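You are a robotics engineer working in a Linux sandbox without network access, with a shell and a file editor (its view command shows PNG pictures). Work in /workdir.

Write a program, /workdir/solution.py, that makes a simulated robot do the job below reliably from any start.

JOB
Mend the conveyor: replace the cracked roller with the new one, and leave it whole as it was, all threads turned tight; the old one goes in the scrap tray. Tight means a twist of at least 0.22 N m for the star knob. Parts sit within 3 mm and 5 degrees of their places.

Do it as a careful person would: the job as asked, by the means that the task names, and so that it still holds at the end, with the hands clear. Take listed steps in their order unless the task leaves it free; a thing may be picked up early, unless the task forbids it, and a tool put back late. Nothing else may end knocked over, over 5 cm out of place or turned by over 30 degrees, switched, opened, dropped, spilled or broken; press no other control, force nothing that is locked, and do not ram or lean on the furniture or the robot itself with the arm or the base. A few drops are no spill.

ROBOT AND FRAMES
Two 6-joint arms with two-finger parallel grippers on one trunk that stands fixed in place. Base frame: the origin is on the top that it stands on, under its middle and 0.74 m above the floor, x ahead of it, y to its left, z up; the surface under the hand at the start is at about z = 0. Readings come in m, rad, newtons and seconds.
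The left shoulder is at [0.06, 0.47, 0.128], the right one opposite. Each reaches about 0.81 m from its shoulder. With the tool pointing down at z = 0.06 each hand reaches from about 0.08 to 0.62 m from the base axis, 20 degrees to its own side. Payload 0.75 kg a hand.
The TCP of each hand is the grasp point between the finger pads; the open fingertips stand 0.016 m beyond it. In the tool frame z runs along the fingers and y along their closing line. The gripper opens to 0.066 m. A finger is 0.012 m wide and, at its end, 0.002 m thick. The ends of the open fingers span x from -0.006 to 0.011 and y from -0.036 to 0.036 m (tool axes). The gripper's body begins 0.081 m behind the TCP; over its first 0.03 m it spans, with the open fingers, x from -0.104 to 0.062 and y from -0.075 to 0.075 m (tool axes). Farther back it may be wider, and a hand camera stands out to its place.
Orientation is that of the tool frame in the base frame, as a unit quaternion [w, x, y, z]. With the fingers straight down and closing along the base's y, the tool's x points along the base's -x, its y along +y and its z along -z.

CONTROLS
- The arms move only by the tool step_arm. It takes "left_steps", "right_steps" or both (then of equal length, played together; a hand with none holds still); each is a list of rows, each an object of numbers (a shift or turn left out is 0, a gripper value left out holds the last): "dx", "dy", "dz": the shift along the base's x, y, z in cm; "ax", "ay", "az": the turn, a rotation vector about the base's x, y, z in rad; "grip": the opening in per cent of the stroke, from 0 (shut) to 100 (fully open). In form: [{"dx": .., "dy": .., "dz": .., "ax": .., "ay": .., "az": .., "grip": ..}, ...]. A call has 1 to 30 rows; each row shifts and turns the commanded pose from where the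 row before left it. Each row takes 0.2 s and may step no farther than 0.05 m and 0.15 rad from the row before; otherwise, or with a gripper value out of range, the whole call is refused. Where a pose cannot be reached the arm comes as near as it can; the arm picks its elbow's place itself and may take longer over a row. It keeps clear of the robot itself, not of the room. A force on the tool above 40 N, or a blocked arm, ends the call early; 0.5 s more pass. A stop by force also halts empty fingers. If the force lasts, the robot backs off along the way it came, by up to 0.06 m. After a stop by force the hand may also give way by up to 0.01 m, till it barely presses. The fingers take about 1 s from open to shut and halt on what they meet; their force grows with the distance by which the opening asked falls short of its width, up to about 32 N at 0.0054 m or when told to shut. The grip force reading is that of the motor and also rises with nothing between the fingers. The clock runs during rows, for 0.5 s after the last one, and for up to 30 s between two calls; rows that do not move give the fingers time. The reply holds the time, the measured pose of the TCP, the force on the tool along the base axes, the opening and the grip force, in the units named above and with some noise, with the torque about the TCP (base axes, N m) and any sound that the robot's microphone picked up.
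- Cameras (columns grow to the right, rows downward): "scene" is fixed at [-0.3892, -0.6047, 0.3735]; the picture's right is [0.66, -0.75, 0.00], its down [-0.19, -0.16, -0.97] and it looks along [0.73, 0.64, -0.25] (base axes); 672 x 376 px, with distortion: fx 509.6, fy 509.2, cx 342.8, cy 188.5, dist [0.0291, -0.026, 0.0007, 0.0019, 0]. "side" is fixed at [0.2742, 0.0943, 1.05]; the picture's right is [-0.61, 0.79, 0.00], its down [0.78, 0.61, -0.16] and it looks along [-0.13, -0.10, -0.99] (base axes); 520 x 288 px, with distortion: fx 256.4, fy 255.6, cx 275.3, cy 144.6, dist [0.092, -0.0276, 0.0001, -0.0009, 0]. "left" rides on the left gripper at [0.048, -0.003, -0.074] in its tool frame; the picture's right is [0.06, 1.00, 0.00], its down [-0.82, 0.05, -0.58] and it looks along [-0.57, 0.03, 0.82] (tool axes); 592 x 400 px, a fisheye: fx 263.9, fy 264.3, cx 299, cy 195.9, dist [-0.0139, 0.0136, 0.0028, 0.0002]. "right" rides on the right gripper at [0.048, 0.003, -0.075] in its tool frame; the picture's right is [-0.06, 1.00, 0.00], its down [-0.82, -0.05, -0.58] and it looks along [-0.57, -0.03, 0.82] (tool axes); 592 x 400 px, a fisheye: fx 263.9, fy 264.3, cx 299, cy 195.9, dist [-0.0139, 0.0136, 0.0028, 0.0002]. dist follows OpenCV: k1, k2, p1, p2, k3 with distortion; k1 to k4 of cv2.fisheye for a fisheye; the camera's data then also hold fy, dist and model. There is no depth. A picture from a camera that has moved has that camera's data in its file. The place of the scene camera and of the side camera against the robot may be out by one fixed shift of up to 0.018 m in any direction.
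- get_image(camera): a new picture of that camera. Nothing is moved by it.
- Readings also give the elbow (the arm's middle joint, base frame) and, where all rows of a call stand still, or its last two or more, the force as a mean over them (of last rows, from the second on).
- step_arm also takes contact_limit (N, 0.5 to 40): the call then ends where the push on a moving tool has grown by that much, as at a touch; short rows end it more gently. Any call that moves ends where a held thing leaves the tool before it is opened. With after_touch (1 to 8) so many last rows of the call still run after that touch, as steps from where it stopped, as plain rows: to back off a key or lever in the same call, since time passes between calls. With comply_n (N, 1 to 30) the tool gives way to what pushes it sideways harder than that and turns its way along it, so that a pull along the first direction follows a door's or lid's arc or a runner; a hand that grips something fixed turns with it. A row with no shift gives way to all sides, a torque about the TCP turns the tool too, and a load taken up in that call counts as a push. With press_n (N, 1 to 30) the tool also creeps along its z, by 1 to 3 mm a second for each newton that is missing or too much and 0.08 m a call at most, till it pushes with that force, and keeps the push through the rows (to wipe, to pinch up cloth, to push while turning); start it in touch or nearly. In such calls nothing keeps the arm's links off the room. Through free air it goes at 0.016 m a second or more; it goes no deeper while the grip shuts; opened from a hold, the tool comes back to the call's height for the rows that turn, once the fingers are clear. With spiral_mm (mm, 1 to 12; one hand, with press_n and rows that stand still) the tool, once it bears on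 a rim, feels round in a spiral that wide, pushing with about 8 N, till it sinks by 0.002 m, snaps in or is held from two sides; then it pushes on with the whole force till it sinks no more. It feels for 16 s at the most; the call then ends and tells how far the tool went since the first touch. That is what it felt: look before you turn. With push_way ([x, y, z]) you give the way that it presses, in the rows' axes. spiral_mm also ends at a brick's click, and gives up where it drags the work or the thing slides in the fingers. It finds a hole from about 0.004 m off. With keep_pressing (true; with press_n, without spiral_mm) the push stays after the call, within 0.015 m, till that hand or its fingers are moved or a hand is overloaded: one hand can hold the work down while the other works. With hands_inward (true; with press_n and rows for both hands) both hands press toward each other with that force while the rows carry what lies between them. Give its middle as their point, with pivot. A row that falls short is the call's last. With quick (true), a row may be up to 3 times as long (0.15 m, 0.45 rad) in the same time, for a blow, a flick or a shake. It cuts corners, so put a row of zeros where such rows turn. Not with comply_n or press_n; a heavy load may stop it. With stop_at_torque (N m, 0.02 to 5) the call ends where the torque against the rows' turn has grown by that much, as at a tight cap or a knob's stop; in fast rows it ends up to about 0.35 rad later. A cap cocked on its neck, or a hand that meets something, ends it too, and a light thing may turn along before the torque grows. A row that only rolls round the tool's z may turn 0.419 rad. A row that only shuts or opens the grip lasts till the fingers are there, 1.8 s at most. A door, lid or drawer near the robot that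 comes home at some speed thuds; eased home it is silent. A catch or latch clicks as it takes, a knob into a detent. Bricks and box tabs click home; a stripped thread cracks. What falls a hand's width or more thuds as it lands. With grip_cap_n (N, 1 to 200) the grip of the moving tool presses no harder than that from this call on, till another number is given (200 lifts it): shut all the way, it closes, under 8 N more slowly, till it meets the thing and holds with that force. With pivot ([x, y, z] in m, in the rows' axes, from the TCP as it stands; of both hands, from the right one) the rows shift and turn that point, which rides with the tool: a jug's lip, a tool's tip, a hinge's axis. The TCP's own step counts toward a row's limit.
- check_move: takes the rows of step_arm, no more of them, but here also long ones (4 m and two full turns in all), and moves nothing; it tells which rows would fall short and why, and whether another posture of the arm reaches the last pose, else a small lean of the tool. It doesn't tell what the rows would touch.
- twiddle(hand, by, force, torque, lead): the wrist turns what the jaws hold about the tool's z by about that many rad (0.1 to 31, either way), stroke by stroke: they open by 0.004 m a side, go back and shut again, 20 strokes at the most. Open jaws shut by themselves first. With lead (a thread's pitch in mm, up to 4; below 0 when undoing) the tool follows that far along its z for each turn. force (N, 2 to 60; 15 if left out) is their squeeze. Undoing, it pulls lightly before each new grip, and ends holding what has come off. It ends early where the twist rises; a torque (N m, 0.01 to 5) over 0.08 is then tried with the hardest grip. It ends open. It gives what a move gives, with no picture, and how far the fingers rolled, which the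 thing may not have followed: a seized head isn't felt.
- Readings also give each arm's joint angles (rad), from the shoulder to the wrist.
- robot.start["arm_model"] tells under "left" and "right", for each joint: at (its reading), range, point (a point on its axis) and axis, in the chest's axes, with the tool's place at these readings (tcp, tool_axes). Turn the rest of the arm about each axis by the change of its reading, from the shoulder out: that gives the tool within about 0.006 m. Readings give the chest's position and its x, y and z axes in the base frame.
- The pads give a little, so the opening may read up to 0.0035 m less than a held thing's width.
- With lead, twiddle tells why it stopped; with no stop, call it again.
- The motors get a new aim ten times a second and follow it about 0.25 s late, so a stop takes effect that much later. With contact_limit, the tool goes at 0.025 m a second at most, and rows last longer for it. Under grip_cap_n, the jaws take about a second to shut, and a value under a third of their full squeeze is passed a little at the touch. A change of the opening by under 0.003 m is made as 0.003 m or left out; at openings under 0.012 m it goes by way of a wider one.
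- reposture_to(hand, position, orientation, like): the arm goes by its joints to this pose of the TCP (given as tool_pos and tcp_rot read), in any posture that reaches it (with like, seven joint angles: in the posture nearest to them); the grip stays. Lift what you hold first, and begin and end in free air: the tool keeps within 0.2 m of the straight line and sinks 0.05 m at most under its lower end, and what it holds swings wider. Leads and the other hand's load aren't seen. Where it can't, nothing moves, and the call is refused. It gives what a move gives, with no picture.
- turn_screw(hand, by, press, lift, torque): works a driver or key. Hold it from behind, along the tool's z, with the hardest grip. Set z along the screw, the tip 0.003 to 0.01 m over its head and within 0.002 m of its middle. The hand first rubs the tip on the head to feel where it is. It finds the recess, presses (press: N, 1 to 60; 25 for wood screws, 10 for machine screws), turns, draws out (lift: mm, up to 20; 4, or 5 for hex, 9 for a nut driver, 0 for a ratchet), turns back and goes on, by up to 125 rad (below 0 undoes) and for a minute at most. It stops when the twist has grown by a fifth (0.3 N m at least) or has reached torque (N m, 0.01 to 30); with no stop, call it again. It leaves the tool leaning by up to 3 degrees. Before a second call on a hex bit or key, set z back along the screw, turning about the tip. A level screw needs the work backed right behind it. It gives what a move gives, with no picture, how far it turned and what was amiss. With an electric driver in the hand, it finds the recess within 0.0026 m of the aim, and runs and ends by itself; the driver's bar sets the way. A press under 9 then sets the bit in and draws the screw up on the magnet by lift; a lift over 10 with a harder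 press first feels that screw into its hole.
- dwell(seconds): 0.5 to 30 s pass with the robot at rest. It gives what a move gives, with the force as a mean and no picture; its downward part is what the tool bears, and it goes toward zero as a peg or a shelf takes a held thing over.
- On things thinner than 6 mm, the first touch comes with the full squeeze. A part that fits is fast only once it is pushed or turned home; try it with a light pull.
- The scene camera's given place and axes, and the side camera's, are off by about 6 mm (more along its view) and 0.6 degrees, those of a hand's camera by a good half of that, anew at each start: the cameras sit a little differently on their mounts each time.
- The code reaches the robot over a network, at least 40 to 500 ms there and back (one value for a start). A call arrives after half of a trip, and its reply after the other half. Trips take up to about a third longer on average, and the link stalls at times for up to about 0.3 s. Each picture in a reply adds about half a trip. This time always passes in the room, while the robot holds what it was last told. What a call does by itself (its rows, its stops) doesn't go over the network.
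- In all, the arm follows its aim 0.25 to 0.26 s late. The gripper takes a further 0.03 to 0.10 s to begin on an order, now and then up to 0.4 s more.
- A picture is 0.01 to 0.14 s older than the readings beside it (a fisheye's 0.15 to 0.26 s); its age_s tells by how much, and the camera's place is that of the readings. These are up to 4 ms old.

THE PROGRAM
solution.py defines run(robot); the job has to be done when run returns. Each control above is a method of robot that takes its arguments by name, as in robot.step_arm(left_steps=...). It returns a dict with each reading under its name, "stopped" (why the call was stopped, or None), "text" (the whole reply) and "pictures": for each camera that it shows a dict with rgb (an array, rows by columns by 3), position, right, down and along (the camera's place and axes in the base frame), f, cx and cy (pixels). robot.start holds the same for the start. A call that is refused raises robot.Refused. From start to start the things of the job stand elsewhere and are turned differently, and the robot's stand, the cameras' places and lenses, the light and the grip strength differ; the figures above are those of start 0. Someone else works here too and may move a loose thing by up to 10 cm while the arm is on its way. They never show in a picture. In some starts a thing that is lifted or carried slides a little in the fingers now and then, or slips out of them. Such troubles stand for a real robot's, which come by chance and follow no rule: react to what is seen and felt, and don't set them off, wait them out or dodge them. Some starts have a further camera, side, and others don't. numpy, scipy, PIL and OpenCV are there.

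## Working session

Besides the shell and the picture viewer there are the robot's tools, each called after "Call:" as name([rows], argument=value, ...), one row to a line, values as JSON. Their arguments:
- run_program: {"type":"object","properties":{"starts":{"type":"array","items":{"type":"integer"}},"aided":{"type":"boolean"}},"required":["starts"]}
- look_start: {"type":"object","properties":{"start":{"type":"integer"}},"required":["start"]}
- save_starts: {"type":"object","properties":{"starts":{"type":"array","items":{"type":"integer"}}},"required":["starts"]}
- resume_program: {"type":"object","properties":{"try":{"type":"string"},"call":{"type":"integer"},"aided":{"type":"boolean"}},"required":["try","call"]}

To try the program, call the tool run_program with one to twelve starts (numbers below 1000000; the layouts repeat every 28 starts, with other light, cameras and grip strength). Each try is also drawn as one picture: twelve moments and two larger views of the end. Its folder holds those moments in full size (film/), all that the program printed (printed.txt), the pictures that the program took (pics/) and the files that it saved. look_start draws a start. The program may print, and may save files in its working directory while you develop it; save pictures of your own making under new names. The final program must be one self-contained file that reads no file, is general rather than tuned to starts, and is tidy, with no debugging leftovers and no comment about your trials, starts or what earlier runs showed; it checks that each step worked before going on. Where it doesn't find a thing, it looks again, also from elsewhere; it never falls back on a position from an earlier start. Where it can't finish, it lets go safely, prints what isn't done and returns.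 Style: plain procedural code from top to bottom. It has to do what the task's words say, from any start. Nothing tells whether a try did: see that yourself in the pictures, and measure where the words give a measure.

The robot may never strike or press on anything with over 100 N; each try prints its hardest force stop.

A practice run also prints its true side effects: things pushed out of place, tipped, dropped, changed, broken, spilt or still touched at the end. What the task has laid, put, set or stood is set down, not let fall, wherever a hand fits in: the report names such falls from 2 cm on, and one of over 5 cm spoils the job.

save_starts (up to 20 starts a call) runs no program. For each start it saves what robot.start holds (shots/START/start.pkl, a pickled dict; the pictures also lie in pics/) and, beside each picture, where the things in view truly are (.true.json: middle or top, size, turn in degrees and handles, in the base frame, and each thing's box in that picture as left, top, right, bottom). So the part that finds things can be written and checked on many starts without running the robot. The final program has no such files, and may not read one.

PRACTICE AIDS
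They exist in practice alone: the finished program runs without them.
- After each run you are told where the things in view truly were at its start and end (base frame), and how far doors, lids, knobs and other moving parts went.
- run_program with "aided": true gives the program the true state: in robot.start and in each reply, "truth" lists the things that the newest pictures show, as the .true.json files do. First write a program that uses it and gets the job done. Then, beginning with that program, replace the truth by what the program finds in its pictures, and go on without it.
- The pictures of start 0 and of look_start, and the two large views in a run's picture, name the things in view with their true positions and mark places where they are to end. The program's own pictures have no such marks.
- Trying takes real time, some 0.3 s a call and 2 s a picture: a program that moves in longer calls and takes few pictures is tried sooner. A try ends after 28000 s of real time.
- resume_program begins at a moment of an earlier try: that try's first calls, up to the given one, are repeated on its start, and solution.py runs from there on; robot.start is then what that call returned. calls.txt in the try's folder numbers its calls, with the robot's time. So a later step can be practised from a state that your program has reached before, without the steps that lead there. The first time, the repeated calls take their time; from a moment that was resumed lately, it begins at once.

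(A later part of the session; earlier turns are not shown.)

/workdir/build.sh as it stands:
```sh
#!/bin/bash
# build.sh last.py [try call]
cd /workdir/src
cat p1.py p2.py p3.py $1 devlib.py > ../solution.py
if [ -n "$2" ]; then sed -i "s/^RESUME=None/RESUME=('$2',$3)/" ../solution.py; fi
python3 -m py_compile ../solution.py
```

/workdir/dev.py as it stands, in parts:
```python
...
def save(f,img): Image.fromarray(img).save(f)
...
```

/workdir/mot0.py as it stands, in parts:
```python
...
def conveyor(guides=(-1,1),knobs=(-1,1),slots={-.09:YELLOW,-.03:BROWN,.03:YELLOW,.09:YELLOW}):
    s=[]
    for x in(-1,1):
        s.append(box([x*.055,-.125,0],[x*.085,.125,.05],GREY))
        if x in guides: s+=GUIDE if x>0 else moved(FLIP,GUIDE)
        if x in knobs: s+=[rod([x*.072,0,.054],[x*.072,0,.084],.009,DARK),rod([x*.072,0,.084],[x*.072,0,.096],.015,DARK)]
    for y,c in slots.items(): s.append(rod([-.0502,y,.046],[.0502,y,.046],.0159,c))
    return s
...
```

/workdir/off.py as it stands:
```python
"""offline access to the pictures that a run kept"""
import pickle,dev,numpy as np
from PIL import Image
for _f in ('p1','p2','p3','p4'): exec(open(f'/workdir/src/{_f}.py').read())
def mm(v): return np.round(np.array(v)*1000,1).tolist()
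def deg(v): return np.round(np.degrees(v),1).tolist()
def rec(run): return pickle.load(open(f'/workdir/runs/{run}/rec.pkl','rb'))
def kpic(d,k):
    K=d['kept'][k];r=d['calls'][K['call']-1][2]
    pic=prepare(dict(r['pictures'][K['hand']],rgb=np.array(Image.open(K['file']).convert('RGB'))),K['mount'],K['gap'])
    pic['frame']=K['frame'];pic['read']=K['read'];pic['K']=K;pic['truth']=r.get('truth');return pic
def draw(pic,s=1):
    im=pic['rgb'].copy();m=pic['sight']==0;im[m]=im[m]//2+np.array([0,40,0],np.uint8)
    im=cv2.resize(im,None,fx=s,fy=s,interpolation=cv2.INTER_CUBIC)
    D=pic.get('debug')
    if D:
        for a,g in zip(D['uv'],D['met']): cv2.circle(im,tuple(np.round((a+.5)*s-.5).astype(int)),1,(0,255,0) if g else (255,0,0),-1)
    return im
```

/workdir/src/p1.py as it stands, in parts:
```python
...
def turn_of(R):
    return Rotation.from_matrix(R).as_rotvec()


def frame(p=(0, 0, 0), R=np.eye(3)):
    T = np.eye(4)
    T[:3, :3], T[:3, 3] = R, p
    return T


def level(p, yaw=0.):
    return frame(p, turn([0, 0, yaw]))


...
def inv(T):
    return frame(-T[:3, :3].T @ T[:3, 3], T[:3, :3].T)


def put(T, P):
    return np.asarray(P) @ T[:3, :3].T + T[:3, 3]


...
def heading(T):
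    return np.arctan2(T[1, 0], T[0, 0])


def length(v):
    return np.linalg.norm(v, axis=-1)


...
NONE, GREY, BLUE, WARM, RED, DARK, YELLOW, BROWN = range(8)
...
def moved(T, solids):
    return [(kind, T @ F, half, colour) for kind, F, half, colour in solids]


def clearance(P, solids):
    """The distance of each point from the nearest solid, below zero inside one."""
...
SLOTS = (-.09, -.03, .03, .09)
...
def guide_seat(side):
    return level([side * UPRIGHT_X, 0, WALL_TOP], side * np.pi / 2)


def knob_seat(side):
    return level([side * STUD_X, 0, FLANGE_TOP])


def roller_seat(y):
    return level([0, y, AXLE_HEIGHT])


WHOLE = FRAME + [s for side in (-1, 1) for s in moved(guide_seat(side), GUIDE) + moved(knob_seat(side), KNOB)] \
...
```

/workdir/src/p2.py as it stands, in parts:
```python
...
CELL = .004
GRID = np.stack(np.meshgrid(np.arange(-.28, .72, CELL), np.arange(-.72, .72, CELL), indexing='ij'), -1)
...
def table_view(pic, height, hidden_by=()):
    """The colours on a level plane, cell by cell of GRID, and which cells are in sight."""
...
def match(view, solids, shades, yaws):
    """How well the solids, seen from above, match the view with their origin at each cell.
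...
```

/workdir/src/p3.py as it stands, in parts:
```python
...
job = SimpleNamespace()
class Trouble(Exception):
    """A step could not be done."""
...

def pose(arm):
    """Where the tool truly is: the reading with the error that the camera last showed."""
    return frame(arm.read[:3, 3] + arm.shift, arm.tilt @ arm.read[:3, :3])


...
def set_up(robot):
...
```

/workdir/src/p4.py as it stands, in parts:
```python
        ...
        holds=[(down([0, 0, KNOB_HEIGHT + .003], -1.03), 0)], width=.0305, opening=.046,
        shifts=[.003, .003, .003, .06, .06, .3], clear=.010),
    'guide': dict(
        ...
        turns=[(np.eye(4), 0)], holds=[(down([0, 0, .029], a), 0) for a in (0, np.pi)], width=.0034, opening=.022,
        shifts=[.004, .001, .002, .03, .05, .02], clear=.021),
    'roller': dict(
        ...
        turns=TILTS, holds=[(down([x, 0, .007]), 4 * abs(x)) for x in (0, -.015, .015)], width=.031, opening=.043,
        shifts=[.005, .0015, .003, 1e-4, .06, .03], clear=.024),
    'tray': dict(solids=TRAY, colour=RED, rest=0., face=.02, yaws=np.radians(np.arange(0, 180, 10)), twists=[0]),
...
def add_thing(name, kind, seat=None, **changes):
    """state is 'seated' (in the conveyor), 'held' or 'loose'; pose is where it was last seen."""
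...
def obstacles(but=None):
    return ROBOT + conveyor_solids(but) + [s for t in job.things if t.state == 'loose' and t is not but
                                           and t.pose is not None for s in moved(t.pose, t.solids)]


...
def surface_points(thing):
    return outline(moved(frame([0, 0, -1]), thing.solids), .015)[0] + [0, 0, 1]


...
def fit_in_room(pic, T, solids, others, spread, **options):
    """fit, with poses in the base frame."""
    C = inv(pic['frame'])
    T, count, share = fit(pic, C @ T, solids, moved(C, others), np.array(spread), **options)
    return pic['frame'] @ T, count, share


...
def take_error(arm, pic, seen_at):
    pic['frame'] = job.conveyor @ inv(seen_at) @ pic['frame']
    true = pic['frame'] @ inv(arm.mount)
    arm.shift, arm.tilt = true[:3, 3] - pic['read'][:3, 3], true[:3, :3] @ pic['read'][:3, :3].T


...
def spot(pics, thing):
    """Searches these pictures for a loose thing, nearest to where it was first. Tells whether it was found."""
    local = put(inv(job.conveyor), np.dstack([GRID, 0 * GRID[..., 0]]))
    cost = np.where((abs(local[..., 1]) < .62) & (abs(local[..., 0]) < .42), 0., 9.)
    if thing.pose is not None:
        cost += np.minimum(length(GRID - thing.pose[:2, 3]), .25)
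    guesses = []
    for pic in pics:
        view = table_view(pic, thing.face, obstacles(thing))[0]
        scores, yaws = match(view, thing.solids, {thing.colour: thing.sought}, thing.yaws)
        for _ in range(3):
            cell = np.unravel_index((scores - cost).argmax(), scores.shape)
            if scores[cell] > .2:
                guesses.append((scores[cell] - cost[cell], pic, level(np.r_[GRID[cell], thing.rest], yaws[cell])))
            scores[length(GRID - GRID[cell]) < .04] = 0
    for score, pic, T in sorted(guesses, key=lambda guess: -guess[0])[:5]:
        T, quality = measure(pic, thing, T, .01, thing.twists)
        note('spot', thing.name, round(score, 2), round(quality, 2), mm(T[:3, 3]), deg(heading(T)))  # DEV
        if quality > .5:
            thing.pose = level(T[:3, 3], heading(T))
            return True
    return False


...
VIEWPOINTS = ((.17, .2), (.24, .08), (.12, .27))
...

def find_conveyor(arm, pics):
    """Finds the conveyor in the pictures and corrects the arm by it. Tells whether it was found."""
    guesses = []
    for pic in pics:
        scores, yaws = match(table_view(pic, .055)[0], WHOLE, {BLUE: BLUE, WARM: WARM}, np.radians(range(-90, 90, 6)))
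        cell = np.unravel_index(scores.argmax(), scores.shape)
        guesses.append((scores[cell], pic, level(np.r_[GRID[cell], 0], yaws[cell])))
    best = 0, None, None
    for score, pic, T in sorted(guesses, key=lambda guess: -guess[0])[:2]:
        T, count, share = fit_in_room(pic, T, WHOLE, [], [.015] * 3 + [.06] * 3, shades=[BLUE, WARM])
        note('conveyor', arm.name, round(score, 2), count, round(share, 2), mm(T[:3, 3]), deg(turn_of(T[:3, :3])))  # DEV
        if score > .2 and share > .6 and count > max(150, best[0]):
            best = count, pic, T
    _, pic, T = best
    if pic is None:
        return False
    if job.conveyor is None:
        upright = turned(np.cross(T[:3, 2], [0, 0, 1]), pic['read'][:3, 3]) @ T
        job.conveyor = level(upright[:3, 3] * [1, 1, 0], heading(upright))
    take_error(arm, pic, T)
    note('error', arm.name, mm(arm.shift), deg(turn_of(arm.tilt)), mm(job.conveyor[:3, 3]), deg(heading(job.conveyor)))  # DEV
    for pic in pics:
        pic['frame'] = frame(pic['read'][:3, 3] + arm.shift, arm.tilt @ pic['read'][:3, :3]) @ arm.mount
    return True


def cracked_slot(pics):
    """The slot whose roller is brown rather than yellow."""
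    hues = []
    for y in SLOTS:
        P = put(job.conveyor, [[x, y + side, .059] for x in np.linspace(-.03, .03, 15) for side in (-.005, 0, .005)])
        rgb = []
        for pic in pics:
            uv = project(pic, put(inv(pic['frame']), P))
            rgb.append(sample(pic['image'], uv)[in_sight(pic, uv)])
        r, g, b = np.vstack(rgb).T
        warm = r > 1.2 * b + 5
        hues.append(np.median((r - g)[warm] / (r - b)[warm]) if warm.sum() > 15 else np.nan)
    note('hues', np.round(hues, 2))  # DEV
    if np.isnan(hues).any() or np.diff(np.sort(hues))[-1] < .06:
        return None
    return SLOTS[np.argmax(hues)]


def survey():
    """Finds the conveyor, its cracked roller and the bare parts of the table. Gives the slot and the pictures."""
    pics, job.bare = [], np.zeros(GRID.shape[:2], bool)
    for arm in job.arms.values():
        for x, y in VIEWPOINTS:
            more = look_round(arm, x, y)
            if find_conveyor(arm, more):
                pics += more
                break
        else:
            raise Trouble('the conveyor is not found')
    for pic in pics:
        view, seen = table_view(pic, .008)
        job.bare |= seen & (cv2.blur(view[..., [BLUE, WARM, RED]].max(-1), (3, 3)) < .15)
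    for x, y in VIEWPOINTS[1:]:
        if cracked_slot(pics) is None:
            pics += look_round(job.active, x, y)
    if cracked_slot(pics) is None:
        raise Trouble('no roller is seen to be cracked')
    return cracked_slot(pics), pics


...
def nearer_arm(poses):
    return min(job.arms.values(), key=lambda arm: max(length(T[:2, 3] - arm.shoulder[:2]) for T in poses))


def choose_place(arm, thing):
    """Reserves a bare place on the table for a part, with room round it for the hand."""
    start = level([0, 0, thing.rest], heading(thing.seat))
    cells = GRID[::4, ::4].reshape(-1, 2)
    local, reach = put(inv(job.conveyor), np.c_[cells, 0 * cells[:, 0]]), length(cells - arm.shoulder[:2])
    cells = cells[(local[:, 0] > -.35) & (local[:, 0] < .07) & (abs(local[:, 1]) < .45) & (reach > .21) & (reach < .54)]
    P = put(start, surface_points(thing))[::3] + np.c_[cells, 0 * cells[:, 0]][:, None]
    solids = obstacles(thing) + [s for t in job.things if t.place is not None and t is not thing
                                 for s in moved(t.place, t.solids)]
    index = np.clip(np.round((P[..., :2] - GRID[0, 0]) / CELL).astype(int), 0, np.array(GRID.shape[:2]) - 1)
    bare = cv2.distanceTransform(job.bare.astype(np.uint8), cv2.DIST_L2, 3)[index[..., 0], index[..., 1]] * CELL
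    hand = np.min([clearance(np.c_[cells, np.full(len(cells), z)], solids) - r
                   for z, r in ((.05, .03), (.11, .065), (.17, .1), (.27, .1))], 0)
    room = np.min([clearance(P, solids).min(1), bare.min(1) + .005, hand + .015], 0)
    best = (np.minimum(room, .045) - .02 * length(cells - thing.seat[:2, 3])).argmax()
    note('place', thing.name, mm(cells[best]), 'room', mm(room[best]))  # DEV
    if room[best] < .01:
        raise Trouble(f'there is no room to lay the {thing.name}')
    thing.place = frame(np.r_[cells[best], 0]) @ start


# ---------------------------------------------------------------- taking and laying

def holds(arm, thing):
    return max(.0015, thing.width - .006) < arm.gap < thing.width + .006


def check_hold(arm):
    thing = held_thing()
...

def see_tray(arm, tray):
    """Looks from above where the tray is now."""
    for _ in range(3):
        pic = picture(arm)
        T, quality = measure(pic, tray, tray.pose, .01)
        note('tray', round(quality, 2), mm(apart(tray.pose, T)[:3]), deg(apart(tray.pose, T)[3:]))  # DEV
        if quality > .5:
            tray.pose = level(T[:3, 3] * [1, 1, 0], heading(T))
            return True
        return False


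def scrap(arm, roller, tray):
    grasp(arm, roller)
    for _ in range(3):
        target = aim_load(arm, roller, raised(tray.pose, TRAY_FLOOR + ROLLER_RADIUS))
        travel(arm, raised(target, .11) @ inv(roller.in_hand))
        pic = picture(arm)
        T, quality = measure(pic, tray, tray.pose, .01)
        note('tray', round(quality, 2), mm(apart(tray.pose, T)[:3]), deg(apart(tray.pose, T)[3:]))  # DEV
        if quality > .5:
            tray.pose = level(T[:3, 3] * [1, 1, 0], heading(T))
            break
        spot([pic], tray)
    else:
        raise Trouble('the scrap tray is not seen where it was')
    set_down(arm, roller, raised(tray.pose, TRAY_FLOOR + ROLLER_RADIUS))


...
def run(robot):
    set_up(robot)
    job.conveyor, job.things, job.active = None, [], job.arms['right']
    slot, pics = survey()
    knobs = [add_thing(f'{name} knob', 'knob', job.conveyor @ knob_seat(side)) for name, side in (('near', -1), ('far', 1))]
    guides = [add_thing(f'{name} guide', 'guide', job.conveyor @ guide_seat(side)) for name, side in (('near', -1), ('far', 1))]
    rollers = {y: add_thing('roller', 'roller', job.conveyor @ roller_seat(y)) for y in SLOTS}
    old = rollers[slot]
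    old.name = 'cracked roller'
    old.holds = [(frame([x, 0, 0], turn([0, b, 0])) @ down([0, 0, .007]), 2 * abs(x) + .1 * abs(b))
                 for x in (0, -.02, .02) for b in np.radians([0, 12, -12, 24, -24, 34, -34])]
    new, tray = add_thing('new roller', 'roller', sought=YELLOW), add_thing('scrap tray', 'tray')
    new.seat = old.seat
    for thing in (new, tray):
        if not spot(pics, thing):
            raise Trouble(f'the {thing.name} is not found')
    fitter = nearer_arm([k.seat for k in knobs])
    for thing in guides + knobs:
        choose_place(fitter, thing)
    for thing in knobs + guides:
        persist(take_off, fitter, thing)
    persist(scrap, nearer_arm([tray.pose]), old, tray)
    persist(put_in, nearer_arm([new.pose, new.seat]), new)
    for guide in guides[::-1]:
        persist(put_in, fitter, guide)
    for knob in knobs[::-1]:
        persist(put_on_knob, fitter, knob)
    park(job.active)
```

View /workdir/start0/pics/000_scene.png

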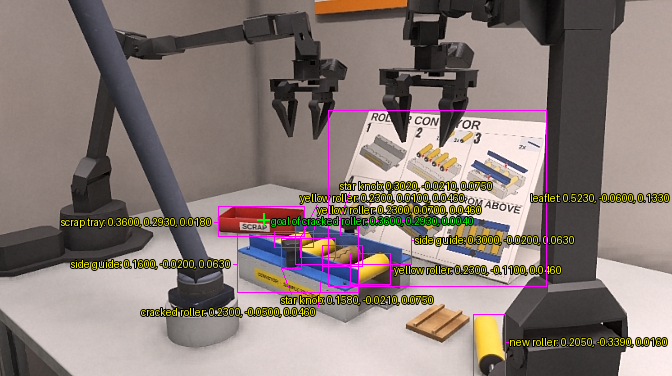

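```bash
cd /workdir && python3 - <<'E'
import re
s=open('src/p4.py').read()
a=s.index('def find_conveyor'); b=s.index('def cracked_slot')
s=s[:a]+'''def view_conveyor(arm):
    """Looks round until the conveyor is seen. Gives the pictures, the best of them and the conveyor's pose in it."""
    for x, y in VIEWPOINTS:
        pics, guesses, best = look_round(arm, x, y), [], (150, None, None)
        for pic in pics:
            scores, yaws = match(table_view(pic, .055)[0], WHOLE, {BLUE: BLUE, WARM: WARM}, np.radians(range(-90, 90, 6)))
            cell = np.unravel_index(scores.argmax(), scores.shape)
            guesses.append((scores[cell], pic, level(np.r_[GRID[cell], 0], yaws[cell])))
        for score, pic, T in sorted(guesses, key=lambda guess: -guess[0])[:2]:
            T, count, share = fit_in_room(pic, T, WHOLE, [], [.015] * 3 + [.06] * 3, shades=[BLUE, WARM],
                                          reaches=(18, 9, 5, 3, 2))
            note('conveyor', arm.name, round(score, 2), count, round(share, 2), mm(T[:3, 3]), deg(turn_of(T[:3, :3])))  # DEV
            if score > .2 and share > .6 and count > best[0]:
                best = count, pic, T
        if best[1] is not None:
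            return pics, best[1], best[2]
    raise Trouble('the conveyor is not found')


'''+s[b:]
a=s.index('def survey'); b=s.index('    for pic in pics:\n        view, seen = table_view(pic, .008)')
s=s[:a]+'''def survey():
    """Finds the conveyor, its cracked roller and the bare parts of the table. Gives the slot and the pictures."""
    views = [view_conveyor(arm) for arm in job.arms.values()]
    # The hands' places are read better than their tilts, so the conveyor is placed by where it sees them.
    read = np.array([pic['read'][:3, 3] for _, pic, _ in views])
    local = np.array([put(inv(T), pic['read'][:3, 3]) for _, pic, T in views])
    yaw = np.arctan2(*(read[0] - read[1])[1::-1]) - np.arctan2(*(local[0] - local[1])[1::-1])
    job.conveyor = level((read - put(level([0, 0, 0], yaw), local)).mean(0) * [1, 1, 0], yaw)
    pics, job.bare = [], np.zeros(GRID.shape[:2], bool)
    for arm, (more, best, T) in zip(job.arms.values(), views):
        take_error(arm, best, T)
        note('error', arm.name, mm(arm.shift), deg(turn_of(arm.tilt)), mm(job.conveyor[:3, 3]), deg(heading(job.conveyor)))  # DEV
        pics += [dict(pic, frame=corrected(arm, pic['read']) @ arm.mount) for pic in more]
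'''+s[b:]
a=s.index('def choose_place'); b=s.index('# ---------------------------------------------------------------- taking and laying')
s=s[:a]+'''def choose_place(arm, thing):
    """Reserves a bare place on the table for a part, near its seat and with room round it for the hand."""
    solids = obstacles(thing) + [s for t in job.things if t.place is not None and t is not thing
                                 for s in moved(t.place, t.solids)]
    floor = np.dstack([GRID, 0 * GRID[..., 0]])
    local, reach = put(inv(job.conveyor), floor), length(GRID - arm.shoulder[:2])
    free = job.bare & (local[..., 0] > -.37) & (local[..., 0] < .12) & (abs(local[..., 1]) < .55)
    free &= np.minimum(clearance(floor + [0, 0, .003], solids), clearance(floor + [0, 0, .018], solids)) > .001
    free = cv2.distanceTransform(free.astype(np.uint8), cv2.DIST_L2, 5) * CELL
    cells = np.argwhere((free > .02) & (reach > .2) & (reach < .56))
    at = floor[tuple(cells.T)]
    above = np.min([clearance(at + [0, 0, z], solids) - r for z, r in ((.12, .04), (.17, .09), (.27, .09))], 0)
    cost = .03 * length(at - thing.seat[:3, 3]) + .2 * np.maximum(abs(reach[tuple(cells.T)] - .38) - .12, 0)
    options = []
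    for yaw in (0, np.pi / 6, -np.pi / 6, np.pi / 2) if thing.kind == 'guide' else (0,):
        start = level([0, 0, thing.rest], heading(thing.seat) + yaw)
        offsets = np.unique(np.round(put(start, surface_points(thing))[:, :2] / CELL).astype(int), axis=0)
        index = np.clip(cells[:, None] + offsets, 0, np.array(free.shape) - 1)
        room = np.minimum(free[index[..., 0], index[..., 1]].min(1), above)
        merit = np.minimum(room, thing.margin) - cost - .004 * abs(yaw)
        options.append((merit.max(), room[merit.argmax()], frame(at[merit.argmax()]) @ start))
    _, room, thing.place = max(options, key=lambda option: option[0])
    note('place', thing.name, mm(thing.place[:2, 3]), deg(heading(thing.place)), 'room', mm(room))  # DEV
    if room < .01:
        raise Trouble(f'there is no room to lay the {thing.name}')


'''+s[b:]
s=s.replace("shifts=[.003, .003, .003, .06, .06, .3], clear=.010),","shifts=[.003, .003, .003, .06, .06, .3], clear=.010, margin=.04),")
s=s.replace("shifts=[.004, .001, .002, .03, .05, .02], clear=.021),","shifts=[.004, .001, .002, .03, .05, .02], clear=.021, margin=.032),")
s=s.replace("shifts=[.005, .0015, .003, 1e-4, .06, .03], clear=.024),","shifts=[.005, .0015, .003, 1e-4, .06, .03], clear=.024, margin=.04),")
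a=s.index('def see_tray'); b=s.index('def scrap')
s=s[:a]+s[b:]
open('src/p4.py','w').write(s)
s=open('src/p3.py').read()
s=s.replace('''def pose(arm):
    """Where the tool truly is: the reading with the error that the camera last showed."""
    return frame(arm.read[:3, 3] + arm.shift, arm.tilt @ arm.read[:3, :3])
''','''def corrected(arm, read):
    """A reading of the tool's pose, less the error that the camera last showed."""
    return frame(read[:3, 3] + arm.shift, arm.tilt @ read[:3, :3])


def pose(arm):
    return corrected(arm, arm.read)
''')
open('src/p3.py','w').write(s)
E
cat > t10.py <<'E'
exec(open('off.py').read())
import sys,glob,time
def note(*a): print('   ',*a) if V else 0
V='-v' in sys.argv
runs=[a for a in sys.argv[1:] if a!='-v']
if len(runs)==1 and '_' not in runs[0]: runs=sorted(f[5:] for f in glob.glob(f'runs/{runs[0]}_*'))
ims=[]
for run in runs:
    d=rec(run);t=time.time()
    set_up(SimpleNamespace(start=d['start']));job.conveyor=None;job.things=[];job.active=job.arms['right']
    allp=[kpic(d,k) for k in range(6)]
    def look_round(arm,x,y): return [p for p in allp if p['K']['hand']==arm.name]
    try: slot,pics=survey()
    except Trouble as e: print(run,e);continue
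    knobs = [add_thing(f'{name} knob', 'knob', job.conveyor @ knob_seat(side)) for name, side in (('near', -1), ('far', 1))]
    guides = [add_thing(f'{name} guide', 'guide', job.conveyor @ guide_seat(side)) for name, side in (('near', -1), ('far', 1))]
    rollers = {y: add_thing('roller', 'roller', job.conveyor @ roller_seat(y)) for y in SLOTS}
    new, tray = add_thing('new roller', 'roller', sought=YELLOW), add_thing('scrap tray', 'tray')
    f=[spot(pics,x) for x in(new,tray)]
    tr={}
    for c in d['calls'][:20]:
        for x in c[2].get('truth',[]): tr.setdefault(x['name'],x)
    def err(x): return mm(x.pose[:3,3]-tr[x.name]['centre']) if x.pose is not None and x.name in tr else None
    C=np.array(tr['cracked roller']['centre'])+[0,.03,-.046] if tr else np.zeros(3)
    fitter = nearer_arm([k.seat for k in knobs])
    for x in guides+knobs: choose_place(fitter,x)
    print(run,slot,'conv',mm(job.conveyor[:2,3]-C[:2]),deg(heading(job.conveyor)),'new',err(new),'tray',err(tray),fitter.name,[mm(a.shift) for a in job.arms.values()],round(time.time()-t,1))
    fl=np.dstack([GRID,0*GRID[...,0]+.003]);im=np.repeat(job.bare[...,None],3,2).astype(np.uint8)*120+40
    im[np.minimum(clearance(fl,obstacles()),clearance(fl+[0,0,.013],obstacles()))<.001]=(255,200,0)
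    for x in guides+knobs: im[clearance(fl,moved(x.place,x.solids))<.001]=(0,0,255)
    im=np.ascontiguousarray(im[::-1,::-1]);cv2.putText(im,run,(5,15),0,.5,(255,255,255));ims.append(im)
while len(ims)%4: ims.append(ims[0]*0)
Image.fromarray(np.vstack([np.hstack(ims[i:i+4]) for i in range(0,len(ims),4)])).save('v/places.png')
E
python3 t10.py 016
```

```text
016_start0 -0.03 conv [5.0, -3.9] 0.1 new [5.5, -5.7, -1.1] tray [5.1, -6.4, -24.5] right [[-0.1, -5.5, 2.3], [0.1, 5.5, 0.5]] 12.0
016_start1 -0.03 conv [-3.4, -5.0] 0.1 new [0.1, -6.2, -0.7] tray [-2.5, -0.3, -26.2] right [[0.2, 3.3, -0.8], [-0.2, -3.3, 1.4]] 11.8
016_start11 -0.03 conv [0.8, 1.6] 1.6 new [4.6, 8.4, -0.7] tray [-5.0, 6.9, -21.0] right [[-0.0, 1.0, 3.3], [0.0, -1.0, -10.6]] 11.4
016_start12 -0.03 conv [-4.8, -8.5] -0.7 new [-4.7, -10.7, -0.5] tray [-5.1, -2.2, -23.9] right [[0.1, 0.8, -1.3], [-0.1, -0.8, -0.1]] 10.0
016_start15 -0.03 conv [2.0, -1.6] -1.8 new [-2.6, 4.2, -1.4] tray [11.5, 0.2, -19.7] right [[-0.3, -4.1, 4.7], [0.3, 4.1, 0.5]] 11.9
016_start16 -0.03 conv [6.3, 7.1] -0.5 new [4.5, 16.4, -0.5] tray [10.6, 10.8, -18.1] right [[0.0, -0.3, -9.1], [-0.0, 0.3, -6.3]] 12.5
016_start2 -0.03 conv [2.6, 0.4] -0.7 new [6.8, -3.2, -1.7] tray [6.1, 5.5, -22.4] right [[-0.0, 0.9, -0.4], [0.0, -0.9, -0.3]] 12.1
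016_start21 -0.03 conv [-3.1, -1.5] 0.5 new None tray [-2.8, 5.3, -26.1] right [[-0.0, -0.2, -14.3], [0.0, 0.2, 0.1]] 11.2
016_start26 -0.03 conv [4.3, 3.1] 0.8 new [5.4, 13.4, -2.0] tray [3.6, 9.3, -23.7] left [[0.0, -5.9, 6.6], [-0.0, 5.9, -1.5]] 12.2
016_start3 -0.03 conv [-5.2, -4.0] 0.6 new [-3.9, -18.6, 0.9] tray [-6.3, -2.0, -21.7] right [[-0.0, 1.3, 1.5], [0.0, -1.3, 1.7]] 10.9
016_start5 -0.03 conv [-5.2, -5.2] 1.4 new [-1.4, -6.9, -0.1] tray [-6.6, -10.8, -33.9] right [[-0.0, -2.4, -14.5], [0.0, 2.4, 1.8]] 12.1
016_start7 -0.03 conv [3.6, 2.8] 0.5 new [7.5, 10.0, -2.1] tray [2.8, 8.0, -22.7] left [[0.0, 1.3, 4.3], [-0.0, -1.3, -9.7]] 12.7
```

View /workdir/v/places.png

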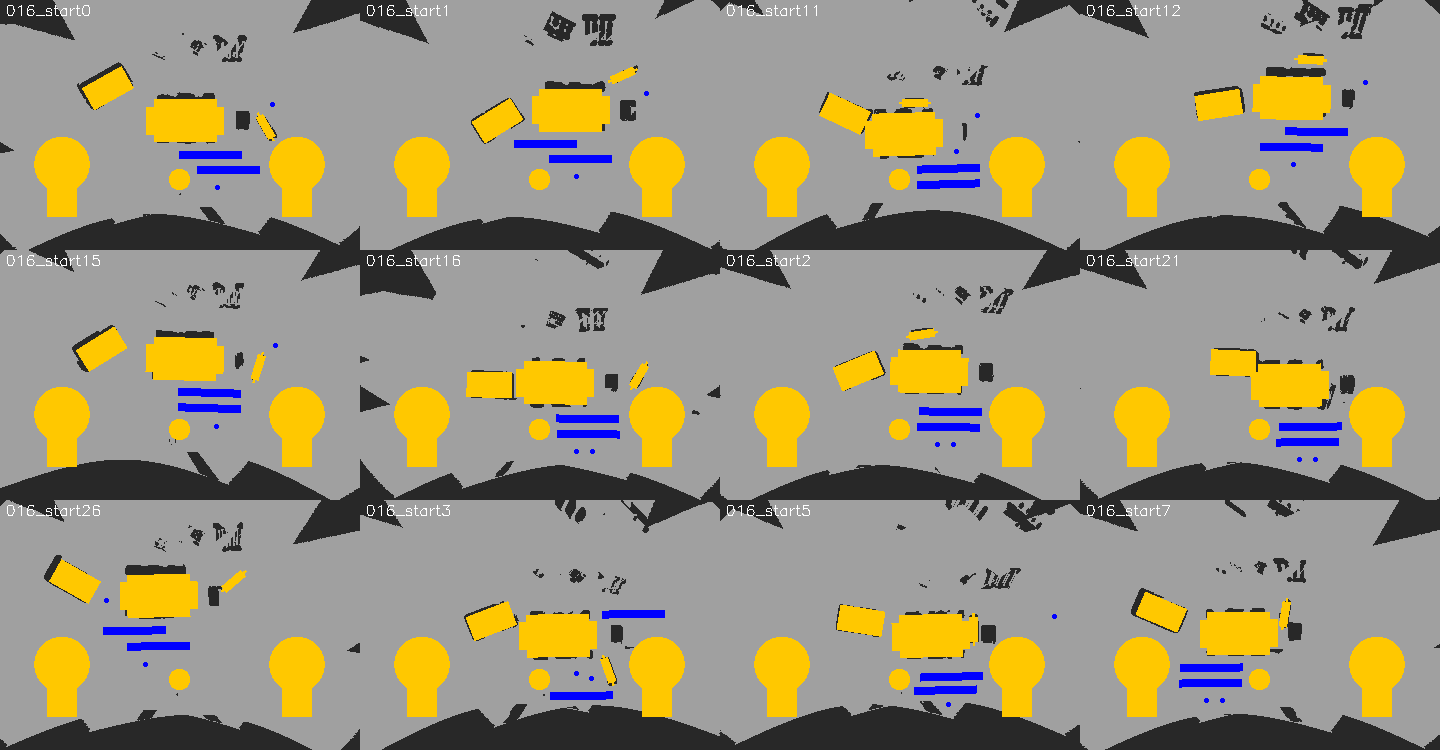

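```bash
cd /workdir && ./build.sh p4.py
```

```text
(no output)
```

Call:
run_program(starts=[0,7,13,18], aided=true)

```text
start 0: the program crashed; ended at 855 s after 607 calls; force stops 0; side effects: none; picture: runs/017_start0/film.png
truly, at the start (base frame, m): yellow roller middle [0.23, 0.07, 0.046], turned -90.0 degrees; yellow roller middle [0.23, 0.01, 0.046], turned -90.0 degrees; new roller middle [0.205, -0.339, 0.016], turned -60.0 degrees; yellow roller middle [0.23, -0.11, 0.046], turned -90.0 degrees; side guide middle [0.3, -0.02, 0.063], turned -90.0 degrees; side guide middle [0.16, -0.02, 0.063], turned 90.0 degrees; star knob middle [0.302, -0.021, 0.075], turned -90.0 degrees; star knob middle [0.158, -0.021, 0.075], turned -90.0 degrees; cracked roller middle [0.23, -0.05, 0.046], turned -90.0 degrees; scrap top [0.36, 0.293, 0.004], turned -60.0 degrees; scrap tray middle [0.36, 0.293, 0.018], turned -60.0 degrees; leaflet middle [0.523, -0.06, 0.133], turned -90.0 degrees
truly, at the end (base frame, m): yellow roller middle [0.23, 0.07, 0.046], turned -90.0 degrees; yellow roller middle [0.23, 0.01, 0.046], turned -90.0 degrees; new roller middle [0.231, -0.05, 0.045], turned -90.0 degrees; yellow roller middle [0.23, -0.11, 0.046], turned -90.0 degrees; side guide middle [0.3, -0.02, 0.063], turned -90.0 degrees; side guide middle [0.16, -0.02, 0.063], turned 90.0 degrees; star knob middle [0.287, -0.372, 0.021], turned -69.0 degrees; star knob middle [-0.053, -0.151, 0.021], turned -71.0 degrees; cracked roller middle [0.357, 0.295, 0.02], turned -149.0 degrees; scrap top [0.36, 0.293, 0.004], turned -60.0 degrees; scrap tray middle [0.36, 0.293, 0.018], turned -60.0 degrees
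real 1723 cpu 51 pics 75
Traceback (most recent call last):
  File "solution.py", line 1338, in run
    try: _run(r)
         ~~~~^^^
  File "solution.py", line 1294, in run
    persist(put_on_knob, fitter, knob)
    ~~~~~~~^^^^^^^^^^^^^^^^^^^^^^^^^^^
  File "solution.py", line 1265, in persist
    raise last
  File "solution.py", line 1256, in persist
    return step(arm, *things)
  File "solution.py", line 1206, in put_on_knob
    grasp(arm, knob)
    ~~~~~^^^^^^^^^^^
  File "solution.py", line 981, in grasp
    find(arm, thing)
    ~~~~^^^^^^^^^^^^
  File "solution.py", line 973, in find
    search(arm, thing)
    ~~~~~~^^^^^^^^^^^^
  File "solution.py", line 753, in search
    raise Trouble(f'the {thing.name} is not found')
<run_path>.Trouble: the far knob is not found

start 7: the program crashed; ended at 697 s after 421 calls; force stops 0; side effects: none; picture: runs/017_start7/film.png
truly, at the start (base frame, m): yellow roller middle [0.18, 0.17, 0.046], turned -90.0 degrees; yellow roller middle [0.18, 0.11, 0.046], turned -90.0 degrees; new roller middle [0.253, -0.111, 0.016], turned 78.0 degrees; yellow roller middle [0.18, -0.01, 0.046], turned -90.0 degrees; side guide middle [0.25, 0.08, 0.063], turned -90.0 degrees; side guide middle [0.11, 0.08, 0.063], turned 90.0 degrees; star knob middle [0.252, 0.079, 0.075], turned -90.0 degrees; star knob middle [0.108, 0.079, 0.075], turned -90.0 degrees; cracked roller middle [0.18, 0.05, 0.046], turned -90.0 degrees; scrap top [0.267, 0.385, 0.004], turned -113.0 degrees; scrap tray middle [0.267, 0.385, 0.018], turned -113.0 degrees
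truly, at the end (base frame, m): yellow roller middle [0.18, 0.17, 0.046], turned -90.0 degrees; yellow roller middle [0.18, 0.11, 0.046], turned -90.0 degrees; new roller middle [0.253, -0.111, 0.016], turned 78.0 degrees; yellow roller middle [0.18, -0.01, 0.046], turned -90.0 degrees; side guide middle [-0.026, 0.192, 0.013], turned -90.0 degrees; side guide middle [0.041, 0.185, 0.013], turned 90.0 degrees; star knob middle [-0.094, 0.208, 0.021], turned 0.0 degrees; star knob middle [-0.09, 0.142, 0.021], turned -71.0 degrees; cracked roller middle [0.27, 0.39, 0.02], turned -23.0 degrees; scrap top [0.267, 0.385, 0.004], turned -113.0 degrees; scrap tray middle [0.267, 0.385, 0.018], turned -113.0 degrees; leaflet middle [0.46, -0.017, 0.133], turned -94.0 degrees
real 1258 cpu 53 pics 97
Traceback (most recent call last):
  File "solution.py", line 1338, in run
    try: _run(r)
         ~~~~^^^
  File "solution.py", line 1290, in run
    persist(put_in, nearer_arm([new.pose, new.seat]), new)
    ~~~~~~~^^^^^^^^^^^^^^^^^^^^^^^^^^^^^^^^^^^^^^^^^^^^^^^
  File "solution.py", line 1265, in persist
    raise last
  File "solution.py", line 1256, in persist
    return step(arm, *things)
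  File "solution.py", line 1193, in put_in
    grasp(arm, thing)
    ~~~~~^^^^^^^^^^^^
  File "solution.py", line 981, in grasp
    find(arm, thing)
    ~~~~^^^^^^^^^^^^
  File "solution.py", line 974, in find
    raise Trouble(f'the {thing.name} is not seen clearly')
<run_path>.Trouble: the new roller is not seen clearly

start 13: the program crashed; ended at 247 s after 142 calls; force stops 3, the hardest at 48 N; side effects: rl guide0 is still touched; rl knob0 is still touched; picture: runs/017_start13/film.png
truly, at the start (base frame, m): yellow roller middle [0.28, 0.07, 0.046], turned -90.0 degrees; yellow roller middle [0.28, 0.01, 0.046], turned -90.0 degrees; new roller middle [0.299, -0.187, 0.016], turned 75.0 degrees; yellow roller middle [0.28, -0.11, 0.046], turned -90.0 degrees; side guide middle [0.35, -0.02, 0.063], turned -90.0 degrees; side guide middle [0.21, -0.02, 0.063], turned 90.0 degrees; star knob middle [0.352, -0.021, 0.075], turned -90.0 degrees; star knob middle [0.208, -0.021, 0.075], turned -90.0 degrees; cracked roller middle [0.28, -0.05, 0.046], turned -90.0 degrees; scrap top [0.364, 0.227, 0.004], turned -95.0 degrees; scrap tray middle [0.364, 0.227, 0.018], turned -95.0 degrees; leaflet middle [0.564, 0.004, 0.133], turned -95.0 degrees
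truly, at the end (base frame, m): yellow roller middle [0.28, 0.07, 0.046], turned -90.0 degrees; yellow roller middle [0.28, 0.01, 0.046], turned -90.0 degrees; new roller middle [0.299, -0.187, 0.016], turned 75.0 degrees; yellow roller middle [0.28, -0.11, 0.046], turned -90.0 degrees; side guide middle [0.348, -0.02, 0.065], turned -90.0 degrees; side guide middle [0.21, -0.02, 0.063], turned 90.0 degrees; star knob middle [0.351, -0.02, 0.079], turned -152.0 degrees; star knob middle [0.001, -0.152, 0.021], turned -73.0 degrees; cracked roller middle [0.28, -0.05, 0.046], turned -90.0 degrees; scrap top [0.364, 0.227, 0.004], turned -95.0 degrees; leaflet middle [0.564, 0.004, 0.133], turned -95.0 degrees; scrap tray middle [0.364, 0.227, 0.018], turned -95.0 degrees
real 476 cpu 17 pics 11
Traceback (most recent call last):
  File "solution.py", line 1338, in run
    try: _run(r)
         ~~~~^^^
  File "solution.py", line 1288, in run
    persist(take_off, fitter, thing)
    ~~~~~~~^^^^^^^^^^^^^^^^^^^^^^^^^
  File "solution.py", line 1265, in persist
    raise last
  File "solution.py", line 1256, in persist
    return step(arm, *things)
  File "solution.py", line 1186, in take_off
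    unscrew(arm, thing)
    ~~~~~~~^^^^^^^^^^^^
  File "solution.py", line 1146, in unscrew
    reach_knob(arm, knob)
    ~~~~~~~~~~^^^^^^^^^^^
  File "solution.py", line 1140, in reach_knob
    travel(arm, along_guide(arm, put(knob.seat, [0, 0, KNOB_HEIGHT + .05])))
    ~~~~~~^^^^^^^^^^^^^^^^^^^^^^^^^^^^^^^^^^^^^^^^^^^^^^^^^^^^^^^^^^^^^^^^^^
  File "solution.py", line 877, in travel
    raise Trouble(f'the {arm.name} hand was stopped on its way')
<run_path>.Trouble: the right hand was stopped on its way

start 18: the program crashed; ended at 715 s after 515 calls; force stops 0; side effects: none; picture: runs/017_start18/film.png
truly, at the start (base frame, m): yellow roller middle [0.28, 0.07, 0.046], turned -90.0 degrees; yellow roller middle [0.28, 0.01, 0.046], turned -90.0 degrees; new roller middle [0.106, -0.281, 0.016], turned 122.0 degrees; yellow roller middle [0.28, -0.11, 0.046], turned -90.0 degrees; side guide middle [0.35, -0.02, 0.063], turned -90.0 degrees; side guide middle [0.21, -0.02, 0.063], turned 90.0 degrees; star knob middle [0.352, -0.021, 0.075], turned -90.0 degrees; star knob middle [0.208, -0.021, 0.075], turned -90.0 degrees; cracked roller middle [0.28, -0.05, 0.046], turned -90.0 degrees; scrap top [0.4, 0.228, 0.004], turned -61.0 degrees; scrap tray middle [0.4, 0.228, 0.018], turned -61.0 degrees; leaflet middle [0.564, -0.163, 0.133], turned -83.0 degrees
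truly, at the end (base frame, m): yellow roller middle [0.28, 0.07, 0.046], turned -90.0 degrees; yellow roller middle [0.28, 0.01, 0.046], turned -90.0 degrees; new roller middle [0.28, -0.05, 0.045], turned 90.0 degrees; yellow roller middle [0.28, -0.11, 0.046], turned -90.0 degrees; side guide middle [0.35, -0.02, 0.063], turned -90.0 degrees; side guide middle [0.21, -0.02, 0.063], turned 90.0 degrees; star knob middle [0.347, -0.315, 0.021], turned -71.0 degrees; star knob middle [0.19, -0.222, 0.021], turned -14.0 degrees; cracked roller middle [0.396, 0.228, 0.02], turned -151.0 degrees; scrap top [0.4, 0.228, 0.004], turned -61.0 degrees; scrap tray middle [0.4, 0.228, 0.018], turned -61.0 degrees; leaflet middle [0.564, -0.163, 0.133], turned -83.0 degrees
real 1383 cpu 32 pics 51
Traceback (most recent call last):
  File "solution.py", line 1338, in run
    try: _run(r)
         ~~~~^^^
  File "solution.py", line 1292, in run
    persist(put_in, fitter, guide)
    ~~~~~~~^^^^^^^^^^^^^^^^^^^^^^^
  File "solution.py", line 1265, in persist
    raise last
  File "solution.py", line 1256, in persist
    return step(arm, *things)
  File "solution.py", line 1193, in put_in
    grasp(arm, thing)
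    ~~~~~^^^^^^^^^^^^
  File "solution.py", line 987, in grasp
    locate_hand(arm, pic)
    ~~~~~~~~~~~^^^^^^^^^^
  File "solution.py", line 684, in locate_hand
    raise Trouble('the conveyor is not seen where it should be')
<run_path>.Trouble: the conveyor is not seen where it should be
```

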